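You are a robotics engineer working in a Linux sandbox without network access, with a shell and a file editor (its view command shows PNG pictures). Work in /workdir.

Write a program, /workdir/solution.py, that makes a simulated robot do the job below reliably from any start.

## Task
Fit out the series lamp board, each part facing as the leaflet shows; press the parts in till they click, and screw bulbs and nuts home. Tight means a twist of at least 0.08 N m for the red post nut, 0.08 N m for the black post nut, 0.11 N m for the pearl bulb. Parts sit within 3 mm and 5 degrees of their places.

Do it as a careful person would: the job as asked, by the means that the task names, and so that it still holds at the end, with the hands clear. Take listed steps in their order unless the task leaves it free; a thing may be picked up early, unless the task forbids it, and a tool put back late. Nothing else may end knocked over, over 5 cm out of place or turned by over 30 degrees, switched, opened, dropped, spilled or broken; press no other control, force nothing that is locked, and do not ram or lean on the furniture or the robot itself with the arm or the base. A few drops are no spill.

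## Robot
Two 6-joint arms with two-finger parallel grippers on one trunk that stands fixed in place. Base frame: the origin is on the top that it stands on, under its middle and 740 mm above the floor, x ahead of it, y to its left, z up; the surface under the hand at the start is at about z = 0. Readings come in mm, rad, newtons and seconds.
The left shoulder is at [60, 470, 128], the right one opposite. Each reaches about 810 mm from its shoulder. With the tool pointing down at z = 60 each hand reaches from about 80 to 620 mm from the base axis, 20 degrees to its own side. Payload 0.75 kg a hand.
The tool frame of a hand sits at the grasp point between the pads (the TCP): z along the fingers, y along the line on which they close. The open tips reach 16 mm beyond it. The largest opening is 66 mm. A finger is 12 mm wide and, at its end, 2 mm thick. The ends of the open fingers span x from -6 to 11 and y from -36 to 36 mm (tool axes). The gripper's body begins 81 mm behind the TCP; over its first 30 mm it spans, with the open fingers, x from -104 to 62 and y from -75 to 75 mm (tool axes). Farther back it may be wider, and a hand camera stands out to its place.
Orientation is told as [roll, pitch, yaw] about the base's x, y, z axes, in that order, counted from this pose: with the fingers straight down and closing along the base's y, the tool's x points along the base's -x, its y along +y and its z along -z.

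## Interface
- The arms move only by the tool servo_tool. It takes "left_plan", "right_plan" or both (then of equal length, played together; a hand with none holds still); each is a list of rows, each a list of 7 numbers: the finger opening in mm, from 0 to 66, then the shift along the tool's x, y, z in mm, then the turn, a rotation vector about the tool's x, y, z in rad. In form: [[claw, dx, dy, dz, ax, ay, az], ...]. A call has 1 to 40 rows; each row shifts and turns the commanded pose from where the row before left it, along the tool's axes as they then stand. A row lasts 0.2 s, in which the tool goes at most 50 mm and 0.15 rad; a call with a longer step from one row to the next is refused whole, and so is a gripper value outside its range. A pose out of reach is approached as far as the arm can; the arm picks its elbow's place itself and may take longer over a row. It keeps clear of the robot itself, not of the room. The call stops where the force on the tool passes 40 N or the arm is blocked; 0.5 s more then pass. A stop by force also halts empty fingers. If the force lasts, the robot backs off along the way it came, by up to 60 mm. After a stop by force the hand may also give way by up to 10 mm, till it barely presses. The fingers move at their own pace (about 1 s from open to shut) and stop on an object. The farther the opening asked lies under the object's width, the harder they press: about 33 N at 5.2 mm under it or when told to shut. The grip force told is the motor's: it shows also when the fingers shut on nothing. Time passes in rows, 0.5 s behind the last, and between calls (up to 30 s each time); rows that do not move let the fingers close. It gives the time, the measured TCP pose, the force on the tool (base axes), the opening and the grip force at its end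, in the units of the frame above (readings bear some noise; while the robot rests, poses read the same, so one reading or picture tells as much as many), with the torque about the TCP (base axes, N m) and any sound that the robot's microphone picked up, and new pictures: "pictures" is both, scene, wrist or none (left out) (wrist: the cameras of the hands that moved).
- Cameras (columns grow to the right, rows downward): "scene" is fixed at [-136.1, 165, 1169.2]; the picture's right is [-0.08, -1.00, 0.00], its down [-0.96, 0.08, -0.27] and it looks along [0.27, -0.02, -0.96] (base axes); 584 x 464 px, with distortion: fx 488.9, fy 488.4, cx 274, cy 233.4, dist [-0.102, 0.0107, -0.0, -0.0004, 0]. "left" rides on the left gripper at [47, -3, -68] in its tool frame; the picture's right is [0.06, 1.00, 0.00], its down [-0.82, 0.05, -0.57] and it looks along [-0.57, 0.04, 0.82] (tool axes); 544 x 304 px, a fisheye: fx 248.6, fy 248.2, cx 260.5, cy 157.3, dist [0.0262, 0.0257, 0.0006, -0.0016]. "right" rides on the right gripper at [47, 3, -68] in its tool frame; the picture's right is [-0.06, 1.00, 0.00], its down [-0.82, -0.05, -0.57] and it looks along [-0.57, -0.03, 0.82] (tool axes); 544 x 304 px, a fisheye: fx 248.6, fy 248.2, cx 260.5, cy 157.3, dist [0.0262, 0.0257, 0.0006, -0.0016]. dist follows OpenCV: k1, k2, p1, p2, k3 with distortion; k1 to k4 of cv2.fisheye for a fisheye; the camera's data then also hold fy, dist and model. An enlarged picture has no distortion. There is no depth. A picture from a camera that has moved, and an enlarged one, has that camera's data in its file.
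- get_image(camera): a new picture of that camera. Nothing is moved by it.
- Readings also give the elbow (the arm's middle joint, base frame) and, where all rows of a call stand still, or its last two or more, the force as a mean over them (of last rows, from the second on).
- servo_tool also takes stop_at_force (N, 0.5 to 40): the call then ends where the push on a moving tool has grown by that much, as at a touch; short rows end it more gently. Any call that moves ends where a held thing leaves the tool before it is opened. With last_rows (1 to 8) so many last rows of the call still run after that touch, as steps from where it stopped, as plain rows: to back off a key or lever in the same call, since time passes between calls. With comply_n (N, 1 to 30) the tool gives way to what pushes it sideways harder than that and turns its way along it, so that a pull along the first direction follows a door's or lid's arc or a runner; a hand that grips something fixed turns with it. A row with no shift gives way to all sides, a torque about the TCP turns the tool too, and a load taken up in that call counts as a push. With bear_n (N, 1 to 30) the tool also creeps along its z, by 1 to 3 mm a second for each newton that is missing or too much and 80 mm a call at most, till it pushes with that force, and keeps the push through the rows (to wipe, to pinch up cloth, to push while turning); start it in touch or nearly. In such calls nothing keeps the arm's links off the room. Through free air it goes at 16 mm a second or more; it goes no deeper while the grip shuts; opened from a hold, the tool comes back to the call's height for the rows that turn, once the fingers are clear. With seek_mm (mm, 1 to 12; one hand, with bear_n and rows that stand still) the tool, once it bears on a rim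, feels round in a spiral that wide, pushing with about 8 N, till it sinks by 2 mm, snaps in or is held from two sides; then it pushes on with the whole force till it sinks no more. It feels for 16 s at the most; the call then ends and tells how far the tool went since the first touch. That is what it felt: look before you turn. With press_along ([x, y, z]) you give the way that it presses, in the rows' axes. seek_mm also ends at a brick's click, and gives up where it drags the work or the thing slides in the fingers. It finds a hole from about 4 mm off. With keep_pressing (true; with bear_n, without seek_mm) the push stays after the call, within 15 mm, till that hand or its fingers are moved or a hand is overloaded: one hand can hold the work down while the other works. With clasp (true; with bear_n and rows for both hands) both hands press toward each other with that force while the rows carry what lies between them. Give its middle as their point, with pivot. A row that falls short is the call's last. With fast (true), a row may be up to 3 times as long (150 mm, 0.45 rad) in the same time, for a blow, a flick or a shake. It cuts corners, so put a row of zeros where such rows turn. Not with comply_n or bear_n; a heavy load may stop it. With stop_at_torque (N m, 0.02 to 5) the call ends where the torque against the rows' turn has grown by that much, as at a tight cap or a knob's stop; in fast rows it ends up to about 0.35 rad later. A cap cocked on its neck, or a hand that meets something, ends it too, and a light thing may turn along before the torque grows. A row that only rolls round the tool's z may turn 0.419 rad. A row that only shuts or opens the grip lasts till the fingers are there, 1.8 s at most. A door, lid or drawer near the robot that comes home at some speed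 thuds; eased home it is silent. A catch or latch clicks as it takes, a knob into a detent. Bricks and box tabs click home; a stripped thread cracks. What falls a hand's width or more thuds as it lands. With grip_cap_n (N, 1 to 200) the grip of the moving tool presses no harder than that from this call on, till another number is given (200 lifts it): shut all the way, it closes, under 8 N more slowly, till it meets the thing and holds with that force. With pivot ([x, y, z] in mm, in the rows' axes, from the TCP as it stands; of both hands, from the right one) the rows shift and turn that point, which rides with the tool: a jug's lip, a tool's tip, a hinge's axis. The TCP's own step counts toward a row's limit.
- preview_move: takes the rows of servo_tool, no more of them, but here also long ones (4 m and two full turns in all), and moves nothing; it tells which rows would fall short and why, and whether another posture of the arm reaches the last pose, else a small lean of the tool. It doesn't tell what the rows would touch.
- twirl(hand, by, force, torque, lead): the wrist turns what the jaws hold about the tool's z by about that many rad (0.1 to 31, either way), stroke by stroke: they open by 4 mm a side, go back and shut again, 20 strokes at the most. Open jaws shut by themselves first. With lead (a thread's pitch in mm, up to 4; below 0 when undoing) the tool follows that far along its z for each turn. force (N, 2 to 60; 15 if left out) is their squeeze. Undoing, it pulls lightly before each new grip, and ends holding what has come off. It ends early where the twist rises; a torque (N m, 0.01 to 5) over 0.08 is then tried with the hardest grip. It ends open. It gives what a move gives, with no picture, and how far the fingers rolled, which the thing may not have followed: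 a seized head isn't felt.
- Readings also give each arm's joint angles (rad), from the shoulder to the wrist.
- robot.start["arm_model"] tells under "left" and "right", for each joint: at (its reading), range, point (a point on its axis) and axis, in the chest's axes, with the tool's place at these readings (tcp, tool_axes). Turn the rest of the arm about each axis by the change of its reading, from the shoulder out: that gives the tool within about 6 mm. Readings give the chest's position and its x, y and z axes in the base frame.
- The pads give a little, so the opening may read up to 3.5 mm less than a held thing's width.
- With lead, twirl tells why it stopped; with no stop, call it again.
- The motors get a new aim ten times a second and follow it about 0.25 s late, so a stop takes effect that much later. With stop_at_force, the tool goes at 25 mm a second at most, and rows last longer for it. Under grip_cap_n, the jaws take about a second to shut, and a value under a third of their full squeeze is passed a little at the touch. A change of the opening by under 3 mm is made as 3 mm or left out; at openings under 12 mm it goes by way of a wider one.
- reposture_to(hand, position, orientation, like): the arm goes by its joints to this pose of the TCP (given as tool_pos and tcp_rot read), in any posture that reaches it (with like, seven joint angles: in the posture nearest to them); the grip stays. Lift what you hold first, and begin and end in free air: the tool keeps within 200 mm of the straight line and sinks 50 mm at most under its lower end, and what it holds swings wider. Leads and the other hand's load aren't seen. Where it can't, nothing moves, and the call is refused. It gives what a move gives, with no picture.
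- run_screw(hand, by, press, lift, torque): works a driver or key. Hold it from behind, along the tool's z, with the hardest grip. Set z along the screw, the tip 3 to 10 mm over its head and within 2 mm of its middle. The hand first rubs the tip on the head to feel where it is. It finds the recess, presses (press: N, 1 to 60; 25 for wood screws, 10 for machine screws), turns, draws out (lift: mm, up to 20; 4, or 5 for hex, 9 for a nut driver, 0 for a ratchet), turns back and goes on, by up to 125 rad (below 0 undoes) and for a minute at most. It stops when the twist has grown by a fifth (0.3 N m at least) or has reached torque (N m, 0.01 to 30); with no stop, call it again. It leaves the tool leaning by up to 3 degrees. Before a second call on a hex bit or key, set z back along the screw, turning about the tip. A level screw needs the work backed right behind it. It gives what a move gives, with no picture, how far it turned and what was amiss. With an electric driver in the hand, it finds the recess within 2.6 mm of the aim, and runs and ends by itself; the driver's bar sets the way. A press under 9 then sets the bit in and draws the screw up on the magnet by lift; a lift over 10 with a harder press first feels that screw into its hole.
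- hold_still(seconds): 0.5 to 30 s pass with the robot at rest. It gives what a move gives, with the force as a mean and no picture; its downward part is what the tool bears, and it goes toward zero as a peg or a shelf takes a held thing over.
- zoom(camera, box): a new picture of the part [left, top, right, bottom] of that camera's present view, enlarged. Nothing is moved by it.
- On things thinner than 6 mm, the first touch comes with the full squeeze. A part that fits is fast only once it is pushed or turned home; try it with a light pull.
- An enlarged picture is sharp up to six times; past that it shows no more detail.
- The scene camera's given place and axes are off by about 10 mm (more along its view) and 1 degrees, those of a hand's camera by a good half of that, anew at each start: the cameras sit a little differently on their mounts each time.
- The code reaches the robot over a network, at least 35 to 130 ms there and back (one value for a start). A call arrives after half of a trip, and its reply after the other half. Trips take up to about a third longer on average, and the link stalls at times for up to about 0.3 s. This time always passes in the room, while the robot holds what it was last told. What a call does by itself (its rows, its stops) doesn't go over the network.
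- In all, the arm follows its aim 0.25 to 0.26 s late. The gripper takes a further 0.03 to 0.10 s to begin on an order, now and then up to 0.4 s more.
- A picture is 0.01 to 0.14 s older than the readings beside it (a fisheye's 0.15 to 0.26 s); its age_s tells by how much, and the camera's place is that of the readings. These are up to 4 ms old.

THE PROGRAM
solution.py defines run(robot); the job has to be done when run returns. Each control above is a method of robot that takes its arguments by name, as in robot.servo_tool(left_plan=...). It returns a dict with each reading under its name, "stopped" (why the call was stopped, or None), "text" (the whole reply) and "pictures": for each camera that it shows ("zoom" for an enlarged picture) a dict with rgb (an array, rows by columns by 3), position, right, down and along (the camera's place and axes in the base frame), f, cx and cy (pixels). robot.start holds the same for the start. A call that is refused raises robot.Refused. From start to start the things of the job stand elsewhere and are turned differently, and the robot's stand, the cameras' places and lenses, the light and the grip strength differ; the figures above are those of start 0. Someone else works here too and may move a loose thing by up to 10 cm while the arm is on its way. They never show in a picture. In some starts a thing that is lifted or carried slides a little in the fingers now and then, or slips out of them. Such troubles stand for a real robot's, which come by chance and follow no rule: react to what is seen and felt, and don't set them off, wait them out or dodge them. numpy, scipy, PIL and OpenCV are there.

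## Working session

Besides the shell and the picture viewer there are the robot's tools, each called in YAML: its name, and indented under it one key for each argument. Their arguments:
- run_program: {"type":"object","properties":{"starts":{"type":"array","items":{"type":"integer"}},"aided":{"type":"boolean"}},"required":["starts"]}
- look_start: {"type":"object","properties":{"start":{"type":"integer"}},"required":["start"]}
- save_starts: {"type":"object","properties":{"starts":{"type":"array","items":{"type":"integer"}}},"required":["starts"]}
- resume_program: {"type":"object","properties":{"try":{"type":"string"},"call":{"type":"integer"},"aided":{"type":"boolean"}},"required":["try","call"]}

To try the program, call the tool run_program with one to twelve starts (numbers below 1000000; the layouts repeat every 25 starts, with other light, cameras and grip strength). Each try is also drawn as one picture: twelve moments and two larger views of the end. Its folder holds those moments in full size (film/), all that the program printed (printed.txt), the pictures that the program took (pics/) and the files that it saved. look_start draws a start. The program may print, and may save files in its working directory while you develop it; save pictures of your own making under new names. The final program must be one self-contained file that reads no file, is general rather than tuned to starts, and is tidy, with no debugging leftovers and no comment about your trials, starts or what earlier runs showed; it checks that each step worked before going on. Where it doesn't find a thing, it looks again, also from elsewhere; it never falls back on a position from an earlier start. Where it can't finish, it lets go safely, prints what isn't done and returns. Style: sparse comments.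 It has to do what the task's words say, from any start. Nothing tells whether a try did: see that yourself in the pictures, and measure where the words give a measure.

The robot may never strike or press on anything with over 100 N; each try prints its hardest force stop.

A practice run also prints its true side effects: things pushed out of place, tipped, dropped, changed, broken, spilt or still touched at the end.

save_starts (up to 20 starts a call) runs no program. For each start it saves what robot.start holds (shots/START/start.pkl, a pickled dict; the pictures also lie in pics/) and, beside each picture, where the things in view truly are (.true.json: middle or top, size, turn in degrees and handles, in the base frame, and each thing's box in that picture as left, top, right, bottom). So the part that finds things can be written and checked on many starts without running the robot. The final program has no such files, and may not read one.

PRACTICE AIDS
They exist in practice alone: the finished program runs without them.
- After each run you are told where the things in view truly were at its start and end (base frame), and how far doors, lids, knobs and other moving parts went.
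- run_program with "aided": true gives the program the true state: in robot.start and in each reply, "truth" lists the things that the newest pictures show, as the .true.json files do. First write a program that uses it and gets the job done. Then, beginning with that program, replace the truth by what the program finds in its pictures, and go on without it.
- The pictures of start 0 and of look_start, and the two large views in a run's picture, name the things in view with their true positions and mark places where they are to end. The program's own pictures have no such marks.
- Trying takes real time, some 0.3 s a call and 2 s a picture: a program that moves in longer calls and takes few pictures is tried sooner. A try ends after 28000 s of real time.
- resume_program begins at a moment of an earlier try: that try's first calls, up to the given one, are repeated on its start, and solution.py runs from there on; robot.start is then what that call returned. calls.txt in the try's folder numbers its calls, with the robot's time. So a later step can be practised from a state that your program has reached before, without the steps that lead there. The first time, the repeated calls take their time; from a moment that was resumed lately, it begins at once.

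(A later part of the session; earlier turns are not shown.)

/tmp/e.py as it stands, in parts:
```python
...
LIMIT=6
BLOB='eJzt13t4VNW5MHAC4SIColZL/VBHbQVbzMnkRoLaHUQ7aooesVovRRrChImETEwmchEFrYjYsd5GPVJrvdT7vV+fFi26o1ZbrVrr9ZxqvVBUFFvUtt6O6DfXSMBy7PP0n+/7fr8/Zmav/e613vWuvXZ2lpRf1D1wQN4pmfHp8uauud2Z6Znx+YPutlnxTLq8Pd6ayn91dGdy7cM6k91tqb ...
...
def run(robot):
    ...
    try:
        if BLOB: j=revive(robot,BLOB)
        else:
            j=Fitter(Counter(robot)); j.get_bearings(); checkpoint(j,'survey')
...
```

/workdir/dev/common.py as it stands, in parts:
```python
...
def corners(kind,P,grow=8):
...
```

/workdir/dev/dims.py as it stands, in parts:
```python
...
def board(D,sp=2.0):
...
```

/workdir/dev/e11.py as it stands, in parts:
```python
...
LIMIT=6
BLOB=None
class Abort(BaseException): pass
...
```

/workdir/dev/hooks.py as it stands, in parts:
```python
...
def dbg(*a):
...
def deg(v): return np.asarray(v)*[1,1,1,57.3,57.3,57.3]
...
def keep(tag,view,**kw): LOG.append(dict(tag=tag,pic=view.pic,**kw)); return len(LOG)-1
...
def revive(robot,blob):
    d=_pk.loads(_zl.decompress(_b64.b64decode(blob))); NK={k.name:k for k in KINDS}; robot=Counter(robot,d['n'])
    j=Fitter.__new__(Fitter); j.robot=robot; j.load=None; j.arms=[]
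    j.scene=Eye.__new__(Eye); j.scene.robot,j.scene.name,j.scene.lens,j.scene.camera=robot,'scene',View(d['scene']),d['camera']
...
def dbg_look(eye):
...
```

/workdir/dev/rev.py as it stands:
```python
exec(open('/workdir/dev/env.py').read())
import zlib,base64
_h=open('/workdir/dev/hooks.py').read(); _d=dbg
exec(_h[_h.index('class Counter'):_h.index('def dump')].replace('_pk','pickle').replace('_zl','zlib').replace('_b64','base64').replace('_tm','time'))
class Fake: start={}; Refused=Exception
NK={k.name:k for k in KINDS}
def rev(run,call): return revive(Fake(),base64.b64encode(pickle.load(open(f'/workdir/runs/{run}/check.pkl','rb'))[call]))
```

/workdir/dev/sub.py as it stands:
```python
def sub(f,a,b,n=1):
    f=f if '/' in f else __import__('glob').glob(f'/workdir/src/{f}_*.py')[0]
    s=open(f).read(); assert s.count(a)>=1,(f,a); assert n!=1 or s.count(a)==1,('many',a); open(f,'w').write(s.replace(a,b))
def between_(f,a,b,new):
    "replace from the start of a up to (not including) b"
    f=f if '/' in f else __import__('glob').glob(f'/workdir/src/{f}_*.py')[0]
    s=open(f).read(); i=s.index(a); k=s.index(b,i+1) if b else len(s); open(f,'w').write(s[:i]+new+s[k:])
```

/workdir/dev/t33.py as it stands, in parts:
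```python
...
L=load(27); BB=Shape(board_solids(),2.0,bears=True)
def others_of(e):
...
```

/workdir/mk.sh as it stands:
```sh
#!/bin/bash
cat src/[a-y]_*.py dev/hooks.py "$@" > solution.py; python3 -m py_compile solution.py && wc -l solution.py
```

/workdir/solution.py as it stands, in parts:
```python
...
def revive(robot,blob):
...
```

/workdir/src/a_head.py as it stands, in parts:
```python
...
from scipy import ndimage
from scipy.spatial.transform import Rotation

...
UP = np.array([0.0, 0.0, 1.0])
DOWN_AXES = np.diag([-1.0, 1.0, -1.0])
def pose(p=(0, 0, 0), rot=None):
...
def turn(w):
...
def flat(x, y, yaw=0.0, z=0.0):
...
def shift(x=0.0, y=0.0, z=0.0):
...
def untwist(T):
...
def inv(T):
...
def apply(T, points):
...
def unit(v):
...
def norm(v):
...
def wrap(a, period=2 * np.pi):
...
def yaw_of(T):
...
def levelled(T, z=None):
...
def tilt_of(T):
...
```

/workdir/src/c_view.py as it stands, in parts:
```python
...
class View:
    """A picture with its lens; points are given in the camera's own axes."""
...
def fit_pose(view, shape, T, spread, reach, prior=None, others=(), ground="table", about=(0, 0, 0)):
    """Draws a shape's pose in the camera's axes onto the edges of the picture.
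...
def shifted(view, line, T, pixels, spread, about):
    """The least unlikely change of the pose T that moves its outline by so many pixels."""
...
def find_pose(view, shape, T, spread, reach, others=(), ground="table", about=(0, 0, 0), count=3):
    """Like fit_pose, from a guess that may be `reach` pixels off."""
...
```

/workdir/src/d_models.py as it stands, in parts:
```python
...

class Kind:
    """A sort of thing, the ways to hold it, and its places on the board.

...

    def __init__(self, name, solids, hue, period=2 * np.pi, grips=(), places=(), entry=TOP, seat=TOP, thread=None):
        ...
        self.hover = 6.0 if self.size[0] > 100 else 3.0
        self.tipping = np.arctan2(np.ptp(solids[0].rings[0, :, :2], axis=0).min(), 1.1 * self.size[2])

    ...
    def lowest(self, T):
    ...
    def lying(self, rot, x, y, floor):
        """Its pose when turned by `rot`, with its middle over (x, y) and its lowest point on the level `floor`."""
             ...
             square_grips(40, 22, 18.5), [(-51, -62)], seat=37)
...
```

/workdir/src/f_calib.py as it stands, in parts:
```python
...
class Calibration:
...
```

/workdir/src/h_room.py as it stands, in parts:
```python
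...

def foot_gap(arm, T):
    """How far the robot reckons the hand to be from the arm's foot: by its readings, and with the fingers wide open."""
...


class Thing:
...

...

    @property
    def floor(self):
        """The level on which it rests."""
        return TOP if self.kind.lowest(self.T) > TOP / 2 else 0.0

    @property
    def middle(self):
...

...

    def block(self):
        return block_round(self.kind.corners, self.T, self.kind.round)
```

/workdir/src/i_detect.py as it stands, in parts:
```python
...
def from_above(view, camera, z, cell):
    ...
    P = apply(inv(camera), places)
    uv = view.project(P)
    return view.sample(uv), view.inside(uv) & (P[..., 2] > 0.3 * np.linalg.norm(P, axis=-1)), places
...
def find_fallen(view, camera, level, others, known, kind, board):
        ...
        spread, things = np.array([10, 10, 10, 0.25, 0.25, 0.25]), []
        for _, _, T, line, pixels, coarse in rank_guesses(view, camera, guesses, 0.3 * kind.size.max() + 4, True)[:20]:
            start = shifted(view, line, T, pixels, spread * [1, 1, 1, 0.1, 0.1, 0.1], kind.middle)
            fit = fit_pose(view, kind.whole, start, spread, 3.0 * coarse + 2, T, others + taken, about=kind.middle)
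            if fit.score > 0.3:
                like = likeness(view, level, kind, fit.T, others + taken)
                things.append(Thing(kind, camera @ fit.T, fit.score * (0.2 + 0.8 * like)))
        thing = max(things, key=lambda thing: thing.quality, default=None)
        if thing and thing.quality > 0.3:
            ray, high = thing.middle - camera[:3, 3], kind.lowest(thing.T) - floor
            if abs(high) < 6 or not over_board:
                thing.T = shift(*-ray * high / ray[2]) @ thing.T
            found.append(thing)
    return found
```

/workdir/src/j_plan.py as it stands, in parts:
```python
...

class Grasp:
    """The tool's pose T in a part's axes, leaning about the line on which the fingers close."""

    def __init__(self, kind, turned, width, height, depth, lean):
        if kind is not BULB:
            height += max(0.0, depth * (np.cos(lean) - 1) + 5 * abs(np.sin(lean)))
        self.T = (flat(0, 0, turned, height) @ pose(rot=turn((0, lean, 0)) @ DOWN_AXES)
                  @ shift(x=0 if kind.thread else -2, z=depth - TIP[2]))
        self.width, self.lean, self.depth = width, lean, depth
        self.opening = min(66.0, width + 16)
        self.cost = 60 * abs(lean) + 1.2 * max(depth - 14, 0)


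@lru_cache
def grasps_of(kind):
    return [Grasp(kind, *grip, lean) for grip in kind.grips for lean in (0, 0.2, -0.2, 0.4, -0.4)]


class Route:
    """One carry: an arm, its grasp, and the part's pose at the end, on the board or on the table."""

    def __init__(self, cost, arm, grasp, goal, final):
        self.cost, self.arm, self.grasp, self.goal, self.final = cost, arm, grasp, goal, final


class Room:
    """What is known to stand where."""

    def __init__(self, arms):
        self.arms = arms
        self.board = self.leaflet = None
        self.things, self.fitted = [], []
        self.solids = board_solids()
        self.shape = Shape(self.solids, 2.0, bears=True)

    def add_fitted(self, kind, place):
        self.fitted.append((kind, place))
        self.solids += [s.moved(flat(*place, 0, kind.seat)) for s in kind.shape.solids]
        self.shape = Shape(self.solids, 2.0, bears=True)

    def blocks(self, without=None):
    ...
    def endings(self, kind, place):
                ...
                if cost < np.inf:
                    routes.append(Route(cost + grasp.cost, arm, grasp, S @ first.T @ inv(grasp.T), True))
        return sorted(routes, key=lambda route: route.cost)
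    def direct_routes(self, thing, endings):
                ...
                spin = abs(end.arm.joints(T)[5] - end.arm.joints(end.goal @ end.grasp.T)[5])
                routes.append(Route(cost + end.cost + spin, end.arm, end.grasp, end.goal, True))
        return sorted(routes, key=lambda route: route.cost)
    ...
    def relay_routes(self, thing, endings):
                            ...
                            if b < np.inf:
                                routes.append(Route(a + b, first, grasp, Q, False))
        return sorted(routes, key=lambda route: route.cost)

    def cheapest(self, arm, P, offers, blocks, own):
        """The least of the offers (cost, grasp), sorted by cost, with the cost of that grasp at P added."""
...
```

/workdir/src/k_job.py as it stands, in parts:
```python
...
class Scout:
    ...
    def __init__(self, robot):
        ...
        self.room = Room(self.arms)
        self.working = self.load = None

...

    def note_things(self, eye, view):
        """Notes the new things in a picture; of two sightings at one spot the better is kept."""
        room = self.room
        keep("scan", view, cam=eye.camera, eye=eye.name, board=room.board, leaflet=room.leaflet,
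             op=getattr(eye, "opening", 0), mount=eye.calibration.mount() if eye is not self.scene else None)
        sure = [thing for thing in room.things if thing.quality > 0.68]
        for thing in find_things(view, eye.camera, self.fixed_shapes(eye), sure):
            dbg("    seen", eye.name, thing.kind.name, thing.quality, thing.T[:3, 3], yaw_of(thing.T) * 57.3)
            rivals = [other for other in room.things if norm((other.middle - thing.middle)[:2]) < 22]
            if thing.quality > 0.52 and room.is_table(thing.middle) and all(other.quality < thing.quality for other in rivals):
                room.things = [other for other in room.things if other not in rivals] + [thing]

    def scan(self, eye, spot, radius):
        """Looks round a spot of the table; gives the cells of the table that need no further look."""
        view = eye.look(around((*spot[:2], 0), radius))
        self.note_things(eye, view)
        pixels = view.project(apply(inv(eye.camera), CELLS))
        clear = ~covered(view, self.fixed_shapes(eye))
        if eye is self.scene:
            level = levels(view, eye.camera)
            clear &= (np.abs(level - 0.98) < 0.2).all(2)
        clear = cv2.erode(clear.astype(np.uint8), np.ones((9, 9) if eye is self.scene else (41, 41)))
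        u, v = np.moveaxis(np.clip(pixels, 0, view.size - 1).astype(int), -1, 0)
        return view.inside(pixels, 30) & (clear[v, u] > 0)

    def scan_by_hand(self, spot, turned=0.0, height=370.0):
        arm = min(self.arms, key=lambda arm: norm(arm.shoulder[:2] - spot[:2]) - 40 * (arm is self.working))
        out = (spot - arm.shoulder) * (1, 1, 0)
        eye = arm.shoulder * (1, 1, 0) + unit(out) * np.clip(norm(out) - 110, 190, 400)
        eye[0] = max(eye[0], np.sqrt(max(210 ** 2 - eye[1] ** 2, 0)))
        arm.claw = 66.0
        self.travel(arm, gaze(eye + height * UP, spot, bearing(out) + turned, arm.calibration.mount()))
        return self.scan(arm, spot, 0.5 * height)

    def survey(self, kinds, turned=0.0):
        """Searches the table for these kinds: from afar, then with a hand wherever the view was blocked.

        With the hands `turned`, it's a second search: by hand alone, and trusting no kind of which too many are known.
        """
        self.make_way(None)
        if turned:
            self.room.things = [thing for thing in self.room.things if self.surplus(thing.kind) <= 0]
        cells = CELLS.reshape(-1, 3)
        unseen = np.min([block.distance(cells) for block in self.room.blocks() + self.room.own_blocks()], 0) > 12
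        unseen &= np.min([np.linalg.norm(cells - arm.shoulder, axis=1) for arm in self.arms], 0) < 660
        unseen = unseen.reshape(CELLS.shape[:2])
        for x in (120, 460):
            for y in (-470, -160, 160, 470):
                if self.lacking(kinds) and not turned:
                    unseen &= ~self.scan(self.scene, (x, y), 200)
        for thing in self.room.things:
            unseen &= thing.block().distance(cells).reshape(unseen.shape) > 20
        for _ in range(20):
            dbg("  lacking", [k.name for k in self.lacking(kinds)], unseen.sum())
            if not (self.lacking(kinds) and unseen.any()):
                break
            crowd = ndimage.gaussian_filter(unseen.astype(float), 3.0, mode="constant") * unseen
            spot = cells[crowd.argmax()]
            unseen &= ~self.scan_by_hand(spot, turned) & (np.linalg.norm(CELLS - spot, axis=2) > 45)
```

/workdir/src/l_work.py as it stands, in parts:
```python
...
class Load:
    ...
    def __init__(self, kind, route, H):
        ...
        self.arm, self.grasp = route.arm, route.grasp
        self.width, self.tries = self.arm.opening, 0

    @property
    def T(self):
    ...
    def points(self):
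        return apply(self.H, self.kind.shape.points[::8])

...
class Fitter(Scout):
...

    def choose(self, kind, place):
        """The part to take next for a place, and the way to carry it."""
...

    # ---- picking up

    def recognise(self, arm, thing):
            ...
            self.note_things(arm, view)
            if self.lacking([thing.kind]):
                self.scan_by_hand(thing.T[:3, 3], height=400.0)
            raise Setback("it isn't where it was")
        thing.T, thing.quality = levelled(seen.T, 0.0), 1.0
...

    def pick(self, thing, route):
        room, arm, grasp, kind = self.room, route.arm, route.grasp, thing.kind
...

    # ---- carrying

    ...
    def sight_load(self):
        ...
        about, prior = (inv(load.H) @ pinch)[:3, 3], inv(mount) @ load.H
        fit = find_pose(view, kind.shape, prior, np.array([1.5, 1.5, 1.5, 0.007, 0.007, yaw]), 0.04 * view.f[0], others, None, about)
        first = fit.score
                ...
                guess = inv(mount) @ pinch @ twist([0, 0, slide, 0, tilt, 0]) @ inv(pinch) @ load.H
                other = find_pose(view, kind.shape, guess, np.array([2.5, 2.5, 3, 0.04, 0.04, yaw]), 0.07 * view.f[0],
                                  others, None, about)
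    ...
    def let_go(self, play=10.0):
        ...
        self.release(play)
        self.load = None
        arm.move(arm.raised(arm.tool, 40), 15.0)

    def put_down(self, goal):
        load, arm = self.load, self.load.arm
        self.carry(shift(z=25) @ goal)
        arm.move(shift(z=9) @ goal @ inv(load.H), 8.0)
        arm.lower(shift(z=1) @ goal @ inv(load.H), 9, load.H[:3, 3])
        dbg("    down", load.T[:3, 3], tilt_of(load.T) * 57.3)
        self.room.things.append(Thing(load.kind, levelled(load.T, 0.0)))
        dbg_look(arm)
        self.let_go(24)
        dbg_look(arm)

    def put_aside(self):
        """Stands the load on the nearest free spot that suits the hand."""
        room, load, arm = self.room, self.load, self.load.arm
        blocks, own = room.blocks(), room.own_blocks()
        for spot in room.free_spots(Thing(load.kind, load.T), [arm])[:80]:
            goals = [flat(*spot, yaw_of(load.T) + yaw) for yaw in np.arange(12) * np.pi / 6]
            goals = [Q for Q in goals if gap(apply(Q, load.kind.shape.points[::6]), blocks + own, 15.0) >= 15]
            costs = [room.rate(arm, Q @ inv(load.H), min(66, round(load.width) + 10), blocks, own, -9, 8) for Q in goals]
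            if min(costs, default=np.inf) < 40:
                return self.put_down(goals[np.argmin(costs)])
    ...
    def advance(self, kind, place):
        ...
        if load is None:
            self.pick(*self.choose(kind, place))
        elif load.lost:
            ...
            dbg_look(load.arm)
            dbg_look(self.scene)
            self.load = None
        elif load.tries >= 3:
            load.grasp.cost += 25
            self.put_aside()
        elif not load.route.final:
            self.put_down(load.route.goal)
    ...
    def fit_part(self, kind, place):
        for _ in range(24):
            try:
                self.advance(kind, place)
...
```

View /workdir/pics/m.png

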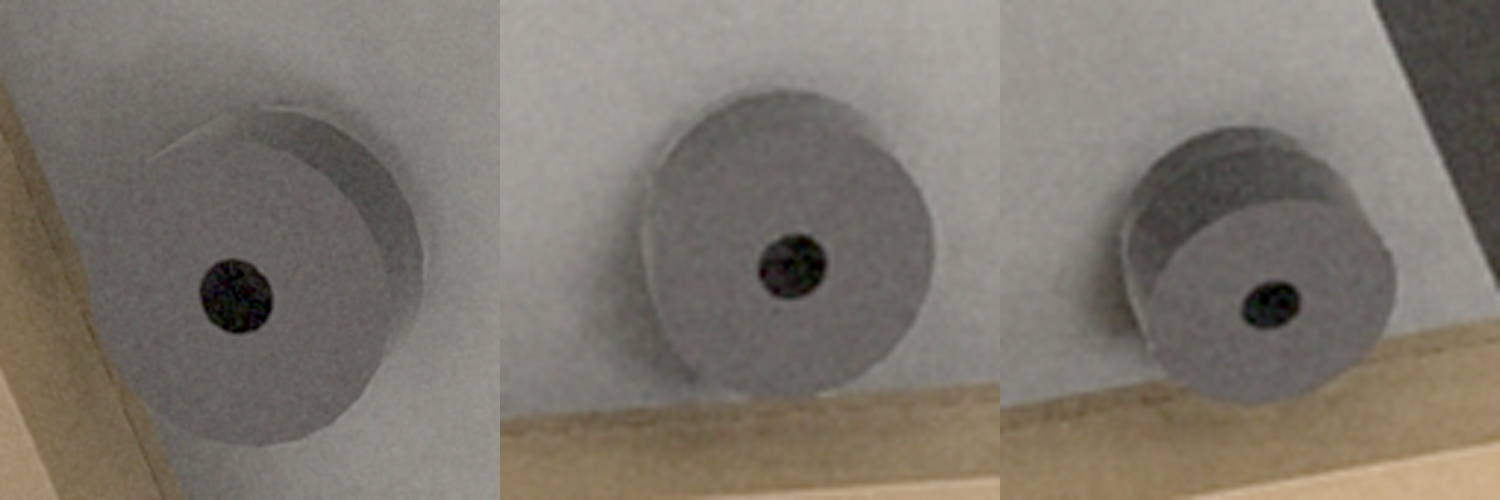

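```bash
cd /workdir && cat > /tmp/ed.py <<'EOF'
exec(open('/workdir/dev/sub.py').read())
sub('a','from scipy.spatial.transform import Rotation','from scipy.spatial import ConvexHull\nfrom scipy.spatial.transform import Rotation')
sub('d','''class Kind:
''','''def resting_faces(corners, middle):
    """The outward normals of the faces on which a body can lie."""
    hull = ConvexHull(corners)
    a, b, c = np.moveaxis(corners[hull.simplices], 1, 0)
    normals, offsets = hull.equations[:, :3], hull.equations[:, 3]
    feet = middle - normals * (normals @ middle + offsets)[:, None]
    return normals[((feet @ normals.T + offsets).max(1) < 0.8) & (np.linalg.norm(np.cross(b - a, c - a), axis=1) > 24)]


class Kind:
''')
sub('d','''        self.tipping =''','''        self.rests = resting_faces(corners, self.middle)
        self.tipping =''')
between_('i','        for _, _, T, line, pixels, coarse in rank_guesses','        thing = max(things,','''        for _, _, T, line, pixels, coarse in rank_guesses(view, camera, guesses, 0.3 * kind.size.max() + 4, True)[:20]:
            start = shifted(view, line, T, pixels, spread * [1, 1, 1, 0.1, 0.1, 0.1], kind.middle)
            fit = fit_pose(view, kind.whole, start, spread, 3.0 * coarse + 2, T, others + taken, about=kind.middle)
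            if fit.score > 0.3:
                P, quality = camera @ fit.T, fit.score * (0.2 + 0.8 * likeness(view, level, kind, fit.T, others + taken))
                down = kind.rests[(kind.rests @ P[2, :3]).argmin()]
                sway = np.cross(down, P[2, :3])
                if norm(sway) < 0.2 and down @ P[2, :3] < 0:
                    things.append(Thing(kind, P @ pose(kind.middle, turn(-sway)) @ pose(-kind.middle), quality))
                else:
                    things.append(Thing(kind, P, 0.8 * quality))
''')

# ---- grasps
between_('j','class Grasp:','class Route:','''class Grasp:
    """The tool's pose T in a part's axes, leaning about the line on which the fingers close."""

    def __init__(self, T, width, depth, lean, cost, play=16):
        self.T, self.width, self.depth, self.lean, self.cost = T, width, depth, lean, cost
        self.opening = min(66.0, round(width + play))


def leaning(lean):
    return turn((0, lean, 0)) @ DOWN_AXES


@lru_cache
def grasps_of(kind):
    """The grasps from above of an upright part."""
    grasps = []
    for turned, width, height, depth in kind.grips:
        for lean in (0, 0.2, -0.2, 0.4, -0.4):
            rise = 0.0 if kind is BULB else max(0.0, depth * (np.cos(lean) - 1) + 5 * abs(np.sin(lean)))
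            T = flat(0, 0, turned, height + rise) @ pose(rot=leaning(lean)) @ shift(0 if kind.thread else -2, 0, depth - TIP[2])
            grasps.append(Grasp(T, width, depth, lean, 60 * abs(lean) + 1.2 * max(depth - 14, 0)))
    return grasps


def pinches(thing, outward):
    """The nearly level lines on which the fingers may close on a thing as it lies: point, direction and width."""
    kind, rot = thing.kind, thing.T[:3, :3]
    _, width, height, _ = kind.grips[0]
    point, side = apply(thing.T, UP * height), np.cross(UP, rot[:, 2])
    if not kind.round:
        lines = [(point, rot @ (-np.sin(turned), np.cos(turned), 0), width) for turned, width, _, _ in kind.grips]
    elif norm(side) < 0.2:
        lines = [(point, turn(UP * k * np.pi / 8) @ np.cross(UP, outward), width) for k in range(16)]
    else:
        swings = (0, 0.3, -0.3, 0.6, -0.6) if kind is BULB else (0,)
        lines = [(point, s * turn(UP * swing) @ unit(side), width) for swing in swings for s in (1, -1)]
    lines += [(thing.middle, s * rot[:, 2], kind.size[2]) for s in (1, -1) if kind is not BULB]
    return [line for line in lines if abs(line[1][2]) < 0.45]


def grasps_as_it_lies(thing, outward):
    depth, grasps = thing.kind.grips[0][3], []
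    for point, line, width in pinches(thing, outward):
        x = unit(np.cross(line, UP))
        for lean in np.arange(-9, 10) * 0.1:
            T = pose(point, np.c_[x, line, np.cross(x, line)] @ leaning(lean)) @ shift(-2, 0, depth - TIP[2])
            rise = max(0.0, thing.floor + 2 - apply(T, hand_points(min(66.0, round(width + 8))))[:30, 2].min())
            if rise < 5:
                G, cost = inv(thing.T) @ shift(z=rise) @ T, 30 * lean ** 2 + 4 * rise + 60 * abs(line[2])
                grasps += [Grasp(G, width, depth, lean, cost, 20), Grasp(G, width, depth, lean, cost + 25, 9)]
    return grasps


def ways_down(thing, grasp):
    """The turns in which a thing so held may be let go, each with its cost: upright, on its side, or as it lay."""
    kind, up = thing.kind, grasp.T[2, :3]
    ways = [(0 if thing.standing else 400, thing.T[:3, :3])]
    if abs(up[1]) < 0.6 and not thing.standing:
        erect = np.arctan2(up[0], -up[2])
        leans = [(120 * abs(share), erect + share * kind.tipping) for share in np.linspace(-0.6, 0.6, 9)]
        if thing.T[2, 2] < -0.6:
            leans += [(200 + 100 * abs(off), erect + s * np.pi / 2 + off) for s in (1, -1) for off in (0, 0.15, -0.15)]
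        for cost, lean in leans:
            if abs(wrap(lean)) < 0.95:
                rot = turn((np.arcsin(up[1]), 0, 0)) @ leaning(lean) @ grasp.T[:3, :3].T
                ways.append((cost + 30 * wrap(lean) ** 2 + 100 * abs(up[1]), rot))
    return ways


''')
sub('j','''    """One carry: an arm, its grasp, and the part's pose at the end, on the board or on the table."""

    def __init__(self, cost, arm, grasp, goal, final):
        self.cost, self.arm, self.grasp, self.goal, self.final = cost, arm, grasp, goal, final
''','''    """One carry: an arm, its grasp, and the part's pose at the end; its purpose is to fit, relay or rescue the part."""

    def __init__(self, cost, arm, grasp, goal, purpose):
        self.cost, self.arm, self.grasp, self.goal, self.purpose = cost, arm, grasp, goal, purpose
''')
sub('j','inv(grasp.T), True))','inv(grasp.T), "fit"))')
sub('j','end.goal, True))','end.goal, "fit"))')
sub('j','grasp, Q, False))','grasp, Q, "relay"))')
sub('j','''    def cheapest(self''','''    def rescue_routes(self, thing):
        """Routes that take a thing up, however it lies, and set it down on a roomy spot, upright if that can be."""
        kind, blocks, own, floor = thing.kind, self.blocks(thing), self.own_blocks(), thing.floor
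        plans, routes = [], []
        for arm in self.arms:
            for grasp in grasps_as_it_lies(thing, unit((thing.middle - arm.shoulder) * (1, 1, 0))):
                T = thing.T @ grasp.T
                if headroom(T) > 5:
                    cost = grasp.cost + self.rate(arm, T, grasp.opening, blocks[bool(floor):], own, floor - 1, -1.5, 8.0)
                    plans += [(cost + more, arm, grasp, rot) for more, rot in ways_down(thing, grasp)
                              if cost < np.inf and headroom(kind.lying(rot, 0, 0, 0) @ grasp.T) > 5]
        spots = {arm: self.free_spots(thing, [arm])[:60:3] for arm in self.arms}
        for cost, arm, grasp, rot in sorted(plans, key=lambda plan: plan[0])[:40]:
            goals = (kind.lying(turn(UP * yaw) @ rot, *spot, 0) for spot in spots[arm] for yaw in np.arange(12) * np.pi / 6)
            for Q in goals:
                more = self.rate(arm, Q @ grasp.T, min(66.0, grasp.opening + 8), blocks, own, -3, 8.0)
                if more < 12 and gap(apply(Q, kind.whole.points[::6]), blocks + own, 20.0) >= 20:
                    routes.append(Route(cost + more, arm, grasp, Q, "rescue"))
                    break
            if len(routes) >= 8:
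                break
        return routes

    def cheapest(self''')
sub('h','''def foot_gap(''','''def headroom(T):
    """How high over the table the hand's body is."""
    points = hand_points(66.0)
    return apply(T, points[points[:, 2] < -50])[:, 2].min()


def foot_gap(''')

# ---- scout
sub('k','self.working = self.load = None','self.working = self.load = self.sought = None\n        self.mistaken = []')
between_('k','    def note_things(','    def scan(','''    def note_things(self, eye, view):
        """Notes the new things in a picture; of two sightings at one spot the better is kept."""
        room, camera, others = self.room, eye.camera, self.fixed_shapes(eye)
        keep("scan", view, cam=eye.camera, eye=eye.name, board=room.board, leaflet=room.leaflet,
             op=getattr(eye, "opening", 0), mount=eye.calibration.mount() if eye is not self.scene else None,
             things=[(t.kind.name, t.T, t.quality) for t in room.things], fitted=[(k.name, p) for k, p in room.fitted])
        sure, level = [thing for thing in room.things if thing.quality > 0.68], levels(view, camera)
        found = [thing for thing in find_things(view, camera, level, others, sure) if thing.quality > 0.52]
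        if self.sought and self.lacking([self.sought]):
            sure += [thing for thing in room.things + found if thing.quality > (0.68 if thing.kind is self.sought else 0)]
            fallen = [thing for thing in find_fallen(view, camera, level, others, sure, self.sought, room.board)
                      if thing.quality > (0.45 if eye is self.scene else 0.33) and room.is_table(thing.middle)
                      and sum(norm(thing.middle - spot) < 20 for spot in self.mistaken) < 2]
            found += sorted(fallen, key=lambda thing: -thing.quality)[:1]
        for thing in found:
            dbg("    seen", eye.name, thing.kind.name, thing.quality, thing.T[:3, 3], yaw_of(thing.T) * 57.3,
                "tilt", np.degrees(np.arccos(min(thing.T[2, 2], 1))))
            rivals = [other for other in room.things if norm((other.middle - thing.middle)[:2]) < 22]
            if room.is_table(thing.middle) and all(other.merit < thing.merit for other in rivals):
                room.things = [other for other in room.things if other not in rivals] + [thing]
        if self.sought and self.surplus(self.sought) > 0:
            room.things = [thing for thing in room.things if thing.standing or thing.kind is not self.sought]

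''')
sub('h','''    def block(self):
        return block_round(self.kind.corners''','''    @property
    def merit(self):
        return self.quality - 0.1 * (not self.standing)

    def block(self):
        return block_round(self.kind.corners''')
between_('k','    def scan_by_hand(','    def survey(','''    def scan_by_hand(self, spot, turned=0.0, height=370.0):
        arm = min(self.arms, key=lambda arm: norm(arm.shoulder[:2] - spot[:2]) - 40 * (arm is self.working))
        out = (spot - arm.shoulder) * (1, 1, 0)
        eye = arm.shoulder * (1, 1, 0) + unit(out) * np.clip(norm(out) - 0.3 * height, 190, 560 - 0.43 * height)
        eye[0] = max(eye[0], np.sqrt(max(210 ** 2 - eye[1] ** 2, 0)))
        for z in height + np.arange(0, 200, 25):
            T = gaze(eye + z * UP, spot, bearing(out) + turned, arm.calibration.mount())
            if gap(apply(arm.within_reach(T), hand_points(66.0)), self.room.blocks() + self.room.own_blocks()) > 20:
                break
        arm.claw = 66.0
        self.travel(arm, T)
        return self.scan(arm, spot, 0.5 * (height - spot[2]) - 15 * (height < 260))

    def search(self, kind, spot, heights=(270.0, 400.0)):
        """Looks for a part that has gone astray: round a spot first, then on the board and all over the table."""
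        for middle, height in [(spot, height) for height in heights] + [(self.room.board[:3, 3], 400.0)]:
            if self.lacking([kind]):
                self.scan_by_hand(middle * (1, 1, 0), height=height)
        if self.lacking([kind]):
            self.survey([kind])

    def examine(self, thing):
        """Looks closely at a thing that doesn't stand upright on the table; gives it as it is seen then."""
        room, kind = self.room, thing.kind
        for turned in (0.0, 1.0):
            room.things = [other for other in room.things if other is not thing]
            self.scan_by_hand(thing.middle, turned, thing.floor + 190 + 0.4 * kind.size[0])
            for other in room.things:
                if other.kind is kind and norm(other.middle - thing.middle) < 45:
                    return other
            if not self.lacking([kind]):
                break
        self.mistaken.append(thing.middle)
        self.search(kind, thing.middle)
        raise Setback("it isn't where it was")

''')
sub('k','uv = view.project','uv = view.project',0) if False else None
sub('k','view = eye.look(around((*spot[:2], 0), radius))','view = eye.look(around(spot, radius))')
sub('k','self.scan(self.scene, (x, y), 200)','self.scan(self.scene, (x, y, 0), 200)')

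# ---- fitter
sub('l','''        self.width, self.tries = self.arm.opening, 0
''','''        self.width, self.tries = self.arm.opening, 0
        self.shape = kind.whole if route.purpose == "rescue" else kind.shape
''')
sub('l','return apply(self.H, self.kind.shape.points[::8])','return apply(self.H, self.kind.whole.points[::8])')
between_('l','    def choose(','    # ---- picking up','''    def offers(self, things, place):
        """The ways to bring one of the things nearer to its place, each with that thing; the best come first."""
        room = self.room
        astray = [thing for thing in things if not thing.standing]
        if astray:
            things = [self.examine(astray[0])]
        if things[0].standing:
            endings = room.endings(things[0].kind, place)
            if not endings:
                return
            offers = [(thing, route) for thing in things for route in room.direct_routes(thing, endings)[:6]]
            offers.sort(key=lambda offer: offer[1].cost)
            while offers and offers[0][1].cost < endings[0].cost + 110:
                yield offers.pop(0)
            for thing in things:
                offers += [(thing, route) for route in room.relay_routes(thing, endings)[:6]]
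                offers.sort(key=lambda offer: offer[1].cost + 60 * (offer[1].purpose == "relay"))
                while offers:
                    yield offers.pop(0)
        for thing in things:
            yield from ((thing, route) for route in room.rescue_routes(thing))

    def choose(self, kind, place):
        """The part to take next for a place, and the way to carry it."""
        room = self.room
        for turned in (0.0, 0.9, -0.9):
            if not any(thing.kind is kind for thing in room.things):
                self.survey([kind], turned)
        left = sum((kind, spot) not in room.fitted for spot in kind.places)
        things = sorted((thing for thing in room.things if thing.kind is kind), key=lambda thing: -thing.merit)[:left]
        if not things:
            raise Defeat("it is nowhere to be seen")
        for thing, route in self.offers(things, place):
            arm, T = route.arm, thing.T @ route.grasp.T
            near_self = gap(apply(T, hand_points(route.grasp.opening)), room.own_blocks(), 32.0) < 32
            self.make_way(arm)
            if not near_self or arm.can_go(shift(z=160) @ T, arm.raised(T, 50), T):
                dbg("  route", arm.name, route.purpose, route.goal[:2, 3], route.cost, "lean", route.grasp.lean,
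                    "w", route.grasp.width, "d", route.grasp.depth, "at", thing.T[:2, 3], yaw_of(thing.T) * 57.3,
                    "end tilt", np.degrees(np.arccos(min(route.goal[2, 2], 1))), tilt_of(route.goal @ route.grasp.T))
                return thing, route
        room.things = [thing for thing in room.things if thing.kind is not kind]
        raise Setback("there is no way to bring it to its place")

''')
sub('l','''            if self.lacking([thing.kind]):
                self.scan_by_hand(thing.T[:3, 3], height=400.0)
''','''            self.search(thing.kind, thing.middle, (400.0,))
''')
between_('l','    def pick(','    # ---- carrying','''    def home_in(self, thing, route):
        """Brings the open hand just over a thing; gives its pose as the hand sees it from there."""
        room, arm, grasp, kind = self.room, route.arm, route.grasp, thing.kind
        P, usual = thing.T, route.purpose != "rescue"
        over = apply(P, kind.whole.points)[:, 2].max() - apply(P @ grasp.T, TIP)[2]
        arm.claw = grasp.opening
        if usual:
            length = np.ptp(apply(inv(grasp.T), kind.corners)[:, 0])
            self.travel(arm, arm.raised(P @ grasp.T, over + 40 + 0.3 * length) @ shift(x=max(0.0, length / 2 - 20)))
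            P = self.recognise(arm, thing)
            if room.rate(arm, thing.T @ grasp.T, grasp.opening, room.blocks(thing), room.own_blocks(), least=1.0) == np.inf:
                raise Setback("it needs another grasp")
            arm.move(arm.raised(P @ grasp.T, over + 10), rest=2)
            shape, spread = kind.shape, [2, 2, 3, 0.005, 0.005, 0.04 if kind.period else 0.001]
        else:
            self.travel(arm, arm.raised(P @ grasp.T, over + 14))
            shape, spread = kind.whole, [3, 3, 3, 0.03, 0.03, 0.03]
        view = arm.look(apply(P, kind.middle + (kind.corners - kind.middle) * (1.15 if usual else 1.5)))
        fit = find_pose(view, shape, inv(arm.camera) @ P, np.array(spread), (0.04 if usual else 0.08) * view.f[0],
                        self.fixed_shapes(arm), None if kind is BULB else "table", kind.middle)
        n = keep("near", view, kind=kind.name, cam=arm.camera, P=P, T=fit.T, op=arm.opening, mount=arm.calibration.mount())
        dbg("    near", n, fit.score, deg(untwist(inv(P) @ arm.camera @ fit.T)))
        if fit.score < (0.3 if usual else 0.22):
            raise Setback("it has been moved")
        seen = arm.camera @ fit.T
        return levelled(seen) if usual else shift(*apply(seen, kind.middle) - thing.middle) @ P

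    def pick(self, thing, route):
        arm, grasp, kind = route.arm, route.grasp, thing.kind
        P = self.home_in(thing, route)
        for rise in (0.0, 2.5):
            T = shift(z=rise) @ P @ grasp.T
            arm.move(T, 12.0)
            if norm(arm.settle(T, 0.9, 1.2, 3)) > 6:
                raise Setback("the hand doesn't get down to it")
            H = inv(arm.tool) @ P
            arm.grip(0)
            dbg("    grip", arm.opening, grasp.width, arm.reply[arm.name + "_grasp_force"])
            excess = arm.opening - grasp.width
            if -6 < excess < (8 if route.purpose == "rescue" else 1.2):
                break
            arm.grip(max(grasp.opening, arm.opening + 8))
            if rise or not 0 < excess < 12:
                raise Setback("the fingers didn't close on it squarely")
        H[1, 3] -= (H @ grasp.T)[1, 3]
        self.room.things.remove(thing)
        self.load = Load(kind, route, H)

    def fetch(self, kind, place):
        """Picks up a part; a grasp that fails is liked less, and so is a doubtful sighting."""
        thing, route = self.choose(kind, place)
        try:
            self.pick(thing, route)
        except Setback:
            route.grasp.cost += 20
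            if route.purpose == "rescue":
                self.room.shunned.append(thing.T @ route.grasp.T)
                self.mistaken += [thing.middle] * (thing.quality < 0.5)
            raise

''')
sub('j','self.things, self.fitted = [], []','self.things, self.fitted, self.shunned = [], [], []')
sub('j','''                    plans += [''','''                    cost += 60 * sum(norm((inv(T) @ other)[:3, :3] - np.eye(3)) < 0.4 for other in self.shunned)
                    plans += [''')
sub('l','fit = find_pose(view, kind.shape, prior,','fit = find_pose(view, load.shape, prior,')
sub('l','other = find_pose(view, kind.shape, guess,','other = find_pose(view, load.shape, guess,')
between_('l','    def put_down(','    def put_aside(','''    def put_down(self, goal):
        load, arm, kind = self.load, self.load.arm, self.load.kind
        self.carry(shift(z=25) @ goal)
        T = goal @ inv(load.H)
        if headroom(T) < 4 or arm.stretch(T) > FULL_STRETCH:
            T = goal @ load.grasp.T
        T = shift(z=-kind.lowest(T @ load.H)) @ T
        arm.move(shift(z=9) @ T, 8.0)
        arm.lower(shift(z=1) @ T, 9, apply(load.H, kind.middle))
        P = load.T
        dbg("    down", P[:3, 3], kind.lowest(P), np.degrees(np.arccos(min(P[2, 2], 1))))
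        dbg_look(arm)
        self.let_go(24)
        dbg_look(arm)
        if load.route.purpose == "rescue":
            self.search(kind, apply(P, kind.middle), (220.0, 400.0))
        else:
            self.room.things.append(Thing(kind, levelled(P, 0.0)))

''')
sub('l','''            goals = [flat(*spot, yaw_of(load.T) + yaw) for yaw in np.arange(12) * np.pi / 6]
''','''            goals = [load.kind.lying(turn(UP * yaw) @ load.route.goal[:3, :3], *spot, 0) for yaw in np.arange(12) * np.pi / 6]
''')
sub('l','self.pick(*self.choose(kind, place))','self.fetch(kind, place)')
sub('l','''            dbg_look(self.scene)
            self.load = None
''','''            self.load = None
            self.search(kind, load.T[:3, 3])
''')
sub('l','elif not load.route.final:','elif load.route.purpose != "fit":')
sub('l','''        for _ in range(24):
''','''        self.sought, self.mistaken, self.room.shunned = kind, [], []
        for _ in range(40):
''')
sub('/workdir/dev/hooks.py','j.load=None; j.arms=[]','j.load=j.sought=None; j.mistaken=[]; j.arms=[]')
EOF
python3 /tmp/ed.py && python3 dev/lint.py; python3 dev/t33.py 24 25 34 35 44 45 54 59 69 74 75 79 80
cat > /tmp/k.py <<'EOF'
exec(open('/workdir/dev/rev.py').read())
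for k in KINDS: print(k.name,round(np.degrees(k.tipping)),sorted(set(np.round(np.degrees(np.arccos(-k.rests[:,2].clip(-1,1)))).astype(int).tolist())))
print(hand_points(30.0)[:32])
EOF
python3 /tmp/k.py
```

```text
undefined set()
unknown attrs {'self.PRIOR'}
unused {'run', 'revive', 'fit_part', 'wrap'}
24 switch module 2.4 [(0.76, [543.0, 230.0, 12.0], 102, 0)]
25 switch module 3.5 [(0.68, [542.0, 229.0, 12.0], 102, 0)]
34 fuse carrier 5.0 [(0.73, [150.0, -94.0, 9.0], 99, 0), (0.52, [77.0, 117.0, 21.0], 111, 0)]
35 fuse carrier 2.5 [(0.68, [150.0, -94.0, 9.0], 99, 0)]
44 knob 4.9 [(0.43, [360.0, -442.0, 9.0], 180, 0)]
45 knob 3.2 [(0.38, [361.0, -442.0, 9.0], 180, 0)]
54 black nut 6.2 [(0.62, [176.0, -192.0, 11.0], 168, 0), (0.35, [255.0, -258.0, 82.0], 75, 72), (0.32, [161.0, -118.0, 12.0], 32, 0)]
59 bulb 2.2 [(0.63, [461.0, -172.0, 32.0], 132, 0)]
69 ammeter 7.6 [(0.32, [444.0, -435.0, 31.0], 87, 0), (0.37, [474.0, -477.0, 30.0], 109, 0), (0.63, [460.0, -475.0, 23.0], 67, 0)]
74 switch module 2.2 [(0.61, [298.0, 31.0, 60.0], 102, 48)]
75 switch module 5.2 [(0.59, [298.0, 32.0, 60.0], 102, 48)]
79 fuse carrier 9.5 [(0.72, [291.0, -97.0, 57.0], 99, 48)]
80 fuse carrier 3.2 [(0.72, [290.0, -94.0, 57.0], 99, 48)]
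switch module 32 [0, 61, 72, 90, 102, 108, 117, 118, 121, 129, 173, 174]
pilot lamp module 34 [0, 61, 72, 90, 102, 108, 118, 121, 136, 180]
three-pin module 52 [0, 61, 72, 90, 102, 108, 118, 121, 180]
cover plate 41 [0, 90, 180]
voltmeter 56 [0, 71, 90, 177, 178, 179, 180]
ammeter 53 [0, 67, 90, 179, 180]
knob 53 [0, 90, 180]
fuse carrier 21 [0, 58, 73, 90, 99, 111, 180]
red nut 40 [0, 90]
black nut 40 [0, 90]
bulb 15 [0, 79, 80]
rack 66 [0, 90, 180]
[[ -3.5   15.    16.  ]
 [ -3.5  -15.    16.  ]
 [ -3.5   17.    16.  ]
 [ -3.5  -17.    16.  ]
 [  2.5   15.    16.  ]
 [  2.5  -15.    16.  ]
 [  2.5   17.    16.  ]
 [  2.5  -17.    16.  ]
 [  8.5   15.    16.  ]
 [  8.5  -15.    16.  ]
 [  8.5   17.    16.  ]
 [  8.5  -17.    16.  ]
 [ -4.9   15.5   11.  ]
 [ -4.9  -15.5   11.  ]
 [ -4.9   19.23  11.  ]
 [ -4.9  -19.23  11.  ]
 [  2.5   15.5   11.  ]
 [  2.5  -15.5   11.  ]
 [  2.5   19.23  11.  ]
 [  2.5  -19.23  11.  ]
 [  9.9   15.5   11.  ]
 [  9.9  -15.5   11.  ]
 [  9.9   19.23  11.  ]
 [  9.9  -19.23  11.  ]
 [ -6.3   16.     6.  ]
 [ -6.3  -16.     6.  ]
 [ -6.3   21.45   6.  ]
 [ -6.3  -21.45   6.  ]
 [  2.5   16.     6.  ]
 [  2.5  -16.     6.  ]
 [  2.5   21.45   6.  ]
 [  2.5  -21.45   6.  ]]
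```

```bash
cd /workdir && cat > /tmp/ed.py <<'EOF'
exec(open('/workdir/dev/sub.py').read())
sub('j','''        x = unit(np.cross(line, UP))
''','''        x, tips = unit(np.cross(line, UP)), hand_points(round(width + 8))
''')
sub('j','apply(T, hand_points(min(66.0, round(width + 8))))[:30, 2].min())','apply(T, tips[tips[:, 2] > 0])[:, 2].min())')
sub('l','Setback("there is no way to bring it to its place")','Setback("there is no way to bring it to its place")')
EOF
python3 /tmp/ed.py; cat > dev/t34.py <<'EOF'
exec(open('/workdir/dev/t33.py').read().split('ims=[]')[0])
calls=dict(zip(range(24,90,5),(59,73,90,106,125,139,157,171,189,204,222,239,254)))
for i in (25,30,35,45,69,75,80):
    e=L[i]; k=NK[e['kind']]; v=View(e['pic']); cam=e['cam']; o=others_of(e)
    j=rev('027_start7',calls[i-(i+1)%5]); r=j.room
    r.things=[t for t in r.things if not (t.kind is k and norm(t.T[:2,3]-e['spot'][:2])<1)]
    th=max(find_fallen(v,cam,levels(v,cam),o,r.things,k,e['board']),key=lambda t:t.quality); r.things.append(th)
    t0=time.time(); R=r.rescue_routes(th)
    print(i,k.name,th.middle,th.floor,round(time.time()-t0,1),len(R))
    for x in R[:3]:
        T=x.goal@x.grasp.T
        print('   ',x.arm.name,round(x.cost),'w',x.grasp.width,x.grasp.opening,'lean',round(x.grasp.lean,2),'end lean',round(tilt_of(T),2),'end tilt',round(np.degrees(np.arccos(min(1,x.goal[2,2])))),x.goal[:3,3],'head',round(headroom(th.T@x.grasp.T)),round(headroom(T)))
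for run,call,kind in (('025_start6',546,BLACK_NUT),('025_start8',144,PILOT)):
    j=rev(run,call); r=j.room; th=[t for t in r.things if t.kind is kind][0]
    E=r.endings(kind,kind.places[0]); t0=time.time()
    print(kind.name,[(round(x.cost),x.grasp.lean) for x in r.direct_routes(th,E)[:3]],[(round(x.cost),x.grasp.lean) for x in r.relay_routes(th,E)[:3]],round(time.time()-t0,1),[(round(x.cost),round(x.grasp.lean,1)) for x in r.rescue_routes(th)],round(time.time()-t0,1))
EOF
python3 dev/t34.py
```

```text
25 switch module [542.34 229.29  12.42] 0.0 0.1 8
    left 65 w 40 60 lean -0.9 end lean 0.8 end tilt 5 [461.16 280.     0.79] head 8 8
    left 83 w 40 60 lean 0.7 end lean 0.91 end tilt 10 [458.   278.85   1.58] head 14 15
    left 79 w 40 60 lean -0.8 end lean 0.81 end tilt 10 [462.31 280.     1.58] head 18 7
30 pilot lamp module [ 71.6  118.37  12.68] 0.0 0.6 8
    right 65 w 40 60 lean -0.9 end lean 0.79 end tilt 5 [  79.43 -100.98    0.85] head 8 9
    left 72 w 40 60 lean -0.9 end lean 0.79 end tilt 5 [ 61.14 120.     0.85] head 8 9
    right 78 w 40 60 lean -0.8 end lean 0.8 end tilt 10 [  78.87 -101.96    1.7 ] head 18 9
35 fuse carrier [149.97 -94.38   8.8 ] 0.0 0.4 8
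    right 57 w 36 56 lean -0.9 end lean 0.82 end tilt 0 [160. -80.   0.] head 6 7
    right 73 w 36 56 lean -0.9 end lean 0.77 end tilt 3 [159.61 -80.68   0.33] head 6 15
    right 85 w 36 56 lean 0.7 end lean 0.91 end tilt 6 [159.22 -81.35   0.65] head 11 17
45 knob [ 360.73 -442.46    9.02] 0.0 0.6 8
    right 254 w 26 46 lean -0.8 end lean 0.77 end tilt 90 [ 159.98 -170.99   13.05] head 17 6
    right 244 w 26 46 lean -0.9 end lean 0.67 end tilt 90 [ 159.98 -170.99   13.05] head 7 20
    right 248 w 26 46 lean 0.7 end lean 0.87 end tilt 90 [ 150.99 -180.02   13.05] head 13 12
69 ammeter [ 459.88 -474.93   22.57] 0.0 0.2 8
    right 23 w 48 66.0 lean -0.5 end lean 0.68 end tilt 0 [ 120. -180.    0.] head 60 25
    right 30 w 48 66.0 lean -0.4 end lean 0.78 end tilt 0 [ 120. -180.    0.] head 68 11
    right 35 w 48 66.0 lean -0.5 end lean 0.54 end tilt 8 [ 120.9  -178.44    2.62] head 60 47
75 switch module [297.54  31.87  60.42] 48.0 0.3 8
    left 68 w 40 60 lean 0.8 end lean 0.9 end tilt 5 [301.   180.58   0.79] head 48 16
    right 67 w 40 60 lean 0.8 end lean 0.9 end tilt 5 [ 138.84 -160.      0.79] head 48 16
    right 64 w 40 60 lean -0.9 end lean 0.8 end tilt 5 [ 140.   -158.84    0.79] head 56 8
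80 fuse carrier [289.55 -94.07  56.8 ] 48.0 0.3 8
    left 105 w 36 56 lean -0.8 end lean 0.81 end tilt 6 [160.    61.56   0.65] head 64 9
    left 119 w 36 56 lean 0.6 end lean 0.9 end tilt 12 [140.   23.1   1.3] head 73 19
    left 126 w 36 56 lean -0.8 end lean 0.76 end tilt 9 [141.17  22.02   0.98] head 64 17
black nut [] [(125, 0.4), (125, 0.4), (125, 0.4)] 1.0 [(61, np.float64(0.5)), (61, np.float64(0.6)), (65, np.float64(0.7)), (86, np.float64(0.5)), (86, np.float64(0.6)), (90, np.float64(0.7)), (97, np.float64(0.4)), (97, np.float64(0.4))] 2.0
pilot lamp module [] [(58, 0.4), (58, 0.4), (58, 0.4)] 0.7 [(27, np.float64(-0.5)), (37, np.float64(0.4)), (42, np.float64(-0.4)), (52, np.float64(-0.5)), (62, np.float64(0.4)), (65, np.float64(0.5)), (67, np.float64(-0.4)), (69, np.float64(0.3))] 1.1
```

```bash
cd /workdir && cat > /tmp/ed.py <<'EOF'
exec(open('/workdir/dev/sub.py').read())
between_('j','''                if headroom(T) > 5:''','''        spots = {arm''','''                cost = grasp.cost + stoop(T)
                cost += 60 * sum(norm((inv(T) @ other)[:3, :3] - np.eye(3)) < 0.4 for other in self.shunned)
                if cost < np.inf:
                    cost += self.rate(arm, T, grasp.opening, blocks[bool(floor):], own, floor - 1, -1.5, 8.0)
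                for more, rot in ways_down(thing, grasp) if cost < np.inf else ():
                    plans.append((cost + more + stoop(kind.lying(rot, 0, 0, 0) @ grasp.T), arm, grasp, rot))
''')
sub('j','for cost, arm, grasp, rot in sorted(plans, key=lambda plan: plan[0])[:40]:','for cost, arm, grasp, rot in sorted((plan for plan in plans if plan[0] < np.inf), key=lambda plan: plan[0])[:40]:')
sub('j','''            if len(routes) >= 8:
                break
        return routes
''','''            if len(routes) >= 8:
                break
        return sorted(routes, key=lambda route: route.cost)
''')
between_('h','def headroom(','def foot_gap(','''def stoop(T):
    """The cost of the hand's body coming near the table."""
    points = hand_points(66.0)
    height = apply(T, points[points[:, 2] < -50])[:, 2].min()
    return 3 * max(12 - height, 0) if height > 4 else np.inf


''')
sub('l','if headroom(T) < 4 or','if stoop(T) == np.inf or')
sub('/workdir/dev/t34.py',",'head',round(headroom(th.T@x.grasp.T)),round(headroom(T))",'')
f='/workdir/dev/e11.py'
sub(f,'BLOB=None','BLOBS=[]')
sub(f,"        if BLOB: j=revive(robot,BLOB)\n","""        global ONLY
        if BLOBS:
            _,blob,ONLY=min(BLOBS,key=lambda b:norm(np.array(b[0])-np.r_[robot.start['left_tool_pos'],robot.start['right_tool_pos']]))
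            j=revive(robot,blob); ONLY=ONLY and eval(ONLY)
""")
sub(f,'LIMIT=6','LIMIT=12')
EOF
python3 /tmp/ed.py; cat > res.sh <<'EOF'
#!/bin/bash
# ./res.sh RUNDIR:CALL[:ONLY-list] ... -> solution.py resuming from those checkpoints (LIMIT=n env: setbacks till abort)
python3 - "$@" <<'PY'
import sys,pickle,base64,zlib,os
s=open('dev/e11.py').read(); B=[]
for a in sys.argv[1:]:
    run,call,only=(a.split(':')+[None])[:3]; b=pickle.load(open(f'runs/{run}/check.pkl','rb'))[int(call)]
    d=pickle.loads(zlib.decompress(b)); B.append(([float(v) for e in d['arms'] for v in e['read'][:3,3]],base64.b64encode(b).decode(),only))
s=s.replace('BLOBS=[]','BLOBS='+repr(B)).replace('LIMIT=12','LIMIT='+os.environ.get('LIMIT','12'))
open('/tmp/e.py','w').write(s)
PY
./mk.sh /tmp/e.py
EOF
python3 dev/t34.py | head -8; LIMIT=30 ./res.sh "027_start7:157:[RED_NUT,BLACK_NUT,KNOB]" "027_start7:90:[SWITCH,PILOT,FUSE]"
```

```text
25 switch module [542.34 229.29  12.42] 0.0 0.2 8
    left 83 w 40 60 lean 0.7 end lean 0.91 end tilt 10 [458.   278.85   1.58]
    left 88 w 40 60 lean -0.9 end lean 0.8 end tilt 5 [461.16 280.     0.79]
    left 91 w 40 60 lean -0.9 end lean 0.71 end tilt 10 [462.31 280.     1.58]
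30 pilot lamp module [ 71.6  118.37  12.68] 0.0 0.6 8
    right 84 w 40 60 lean -0.9 end lean 0.79 end tilt 5 [  79.43 -100.98    0.85]
    right 88 w 40 60 lean -0.8 end lean 0.8 end tilt 10 [  78.87 -101.96    1.7 ]
    right 91 w 40 60 lean -0.9 end lean 0.7 end tilt 10 [  78.87 -101.96    1.7 ]
2371 solution.py
```

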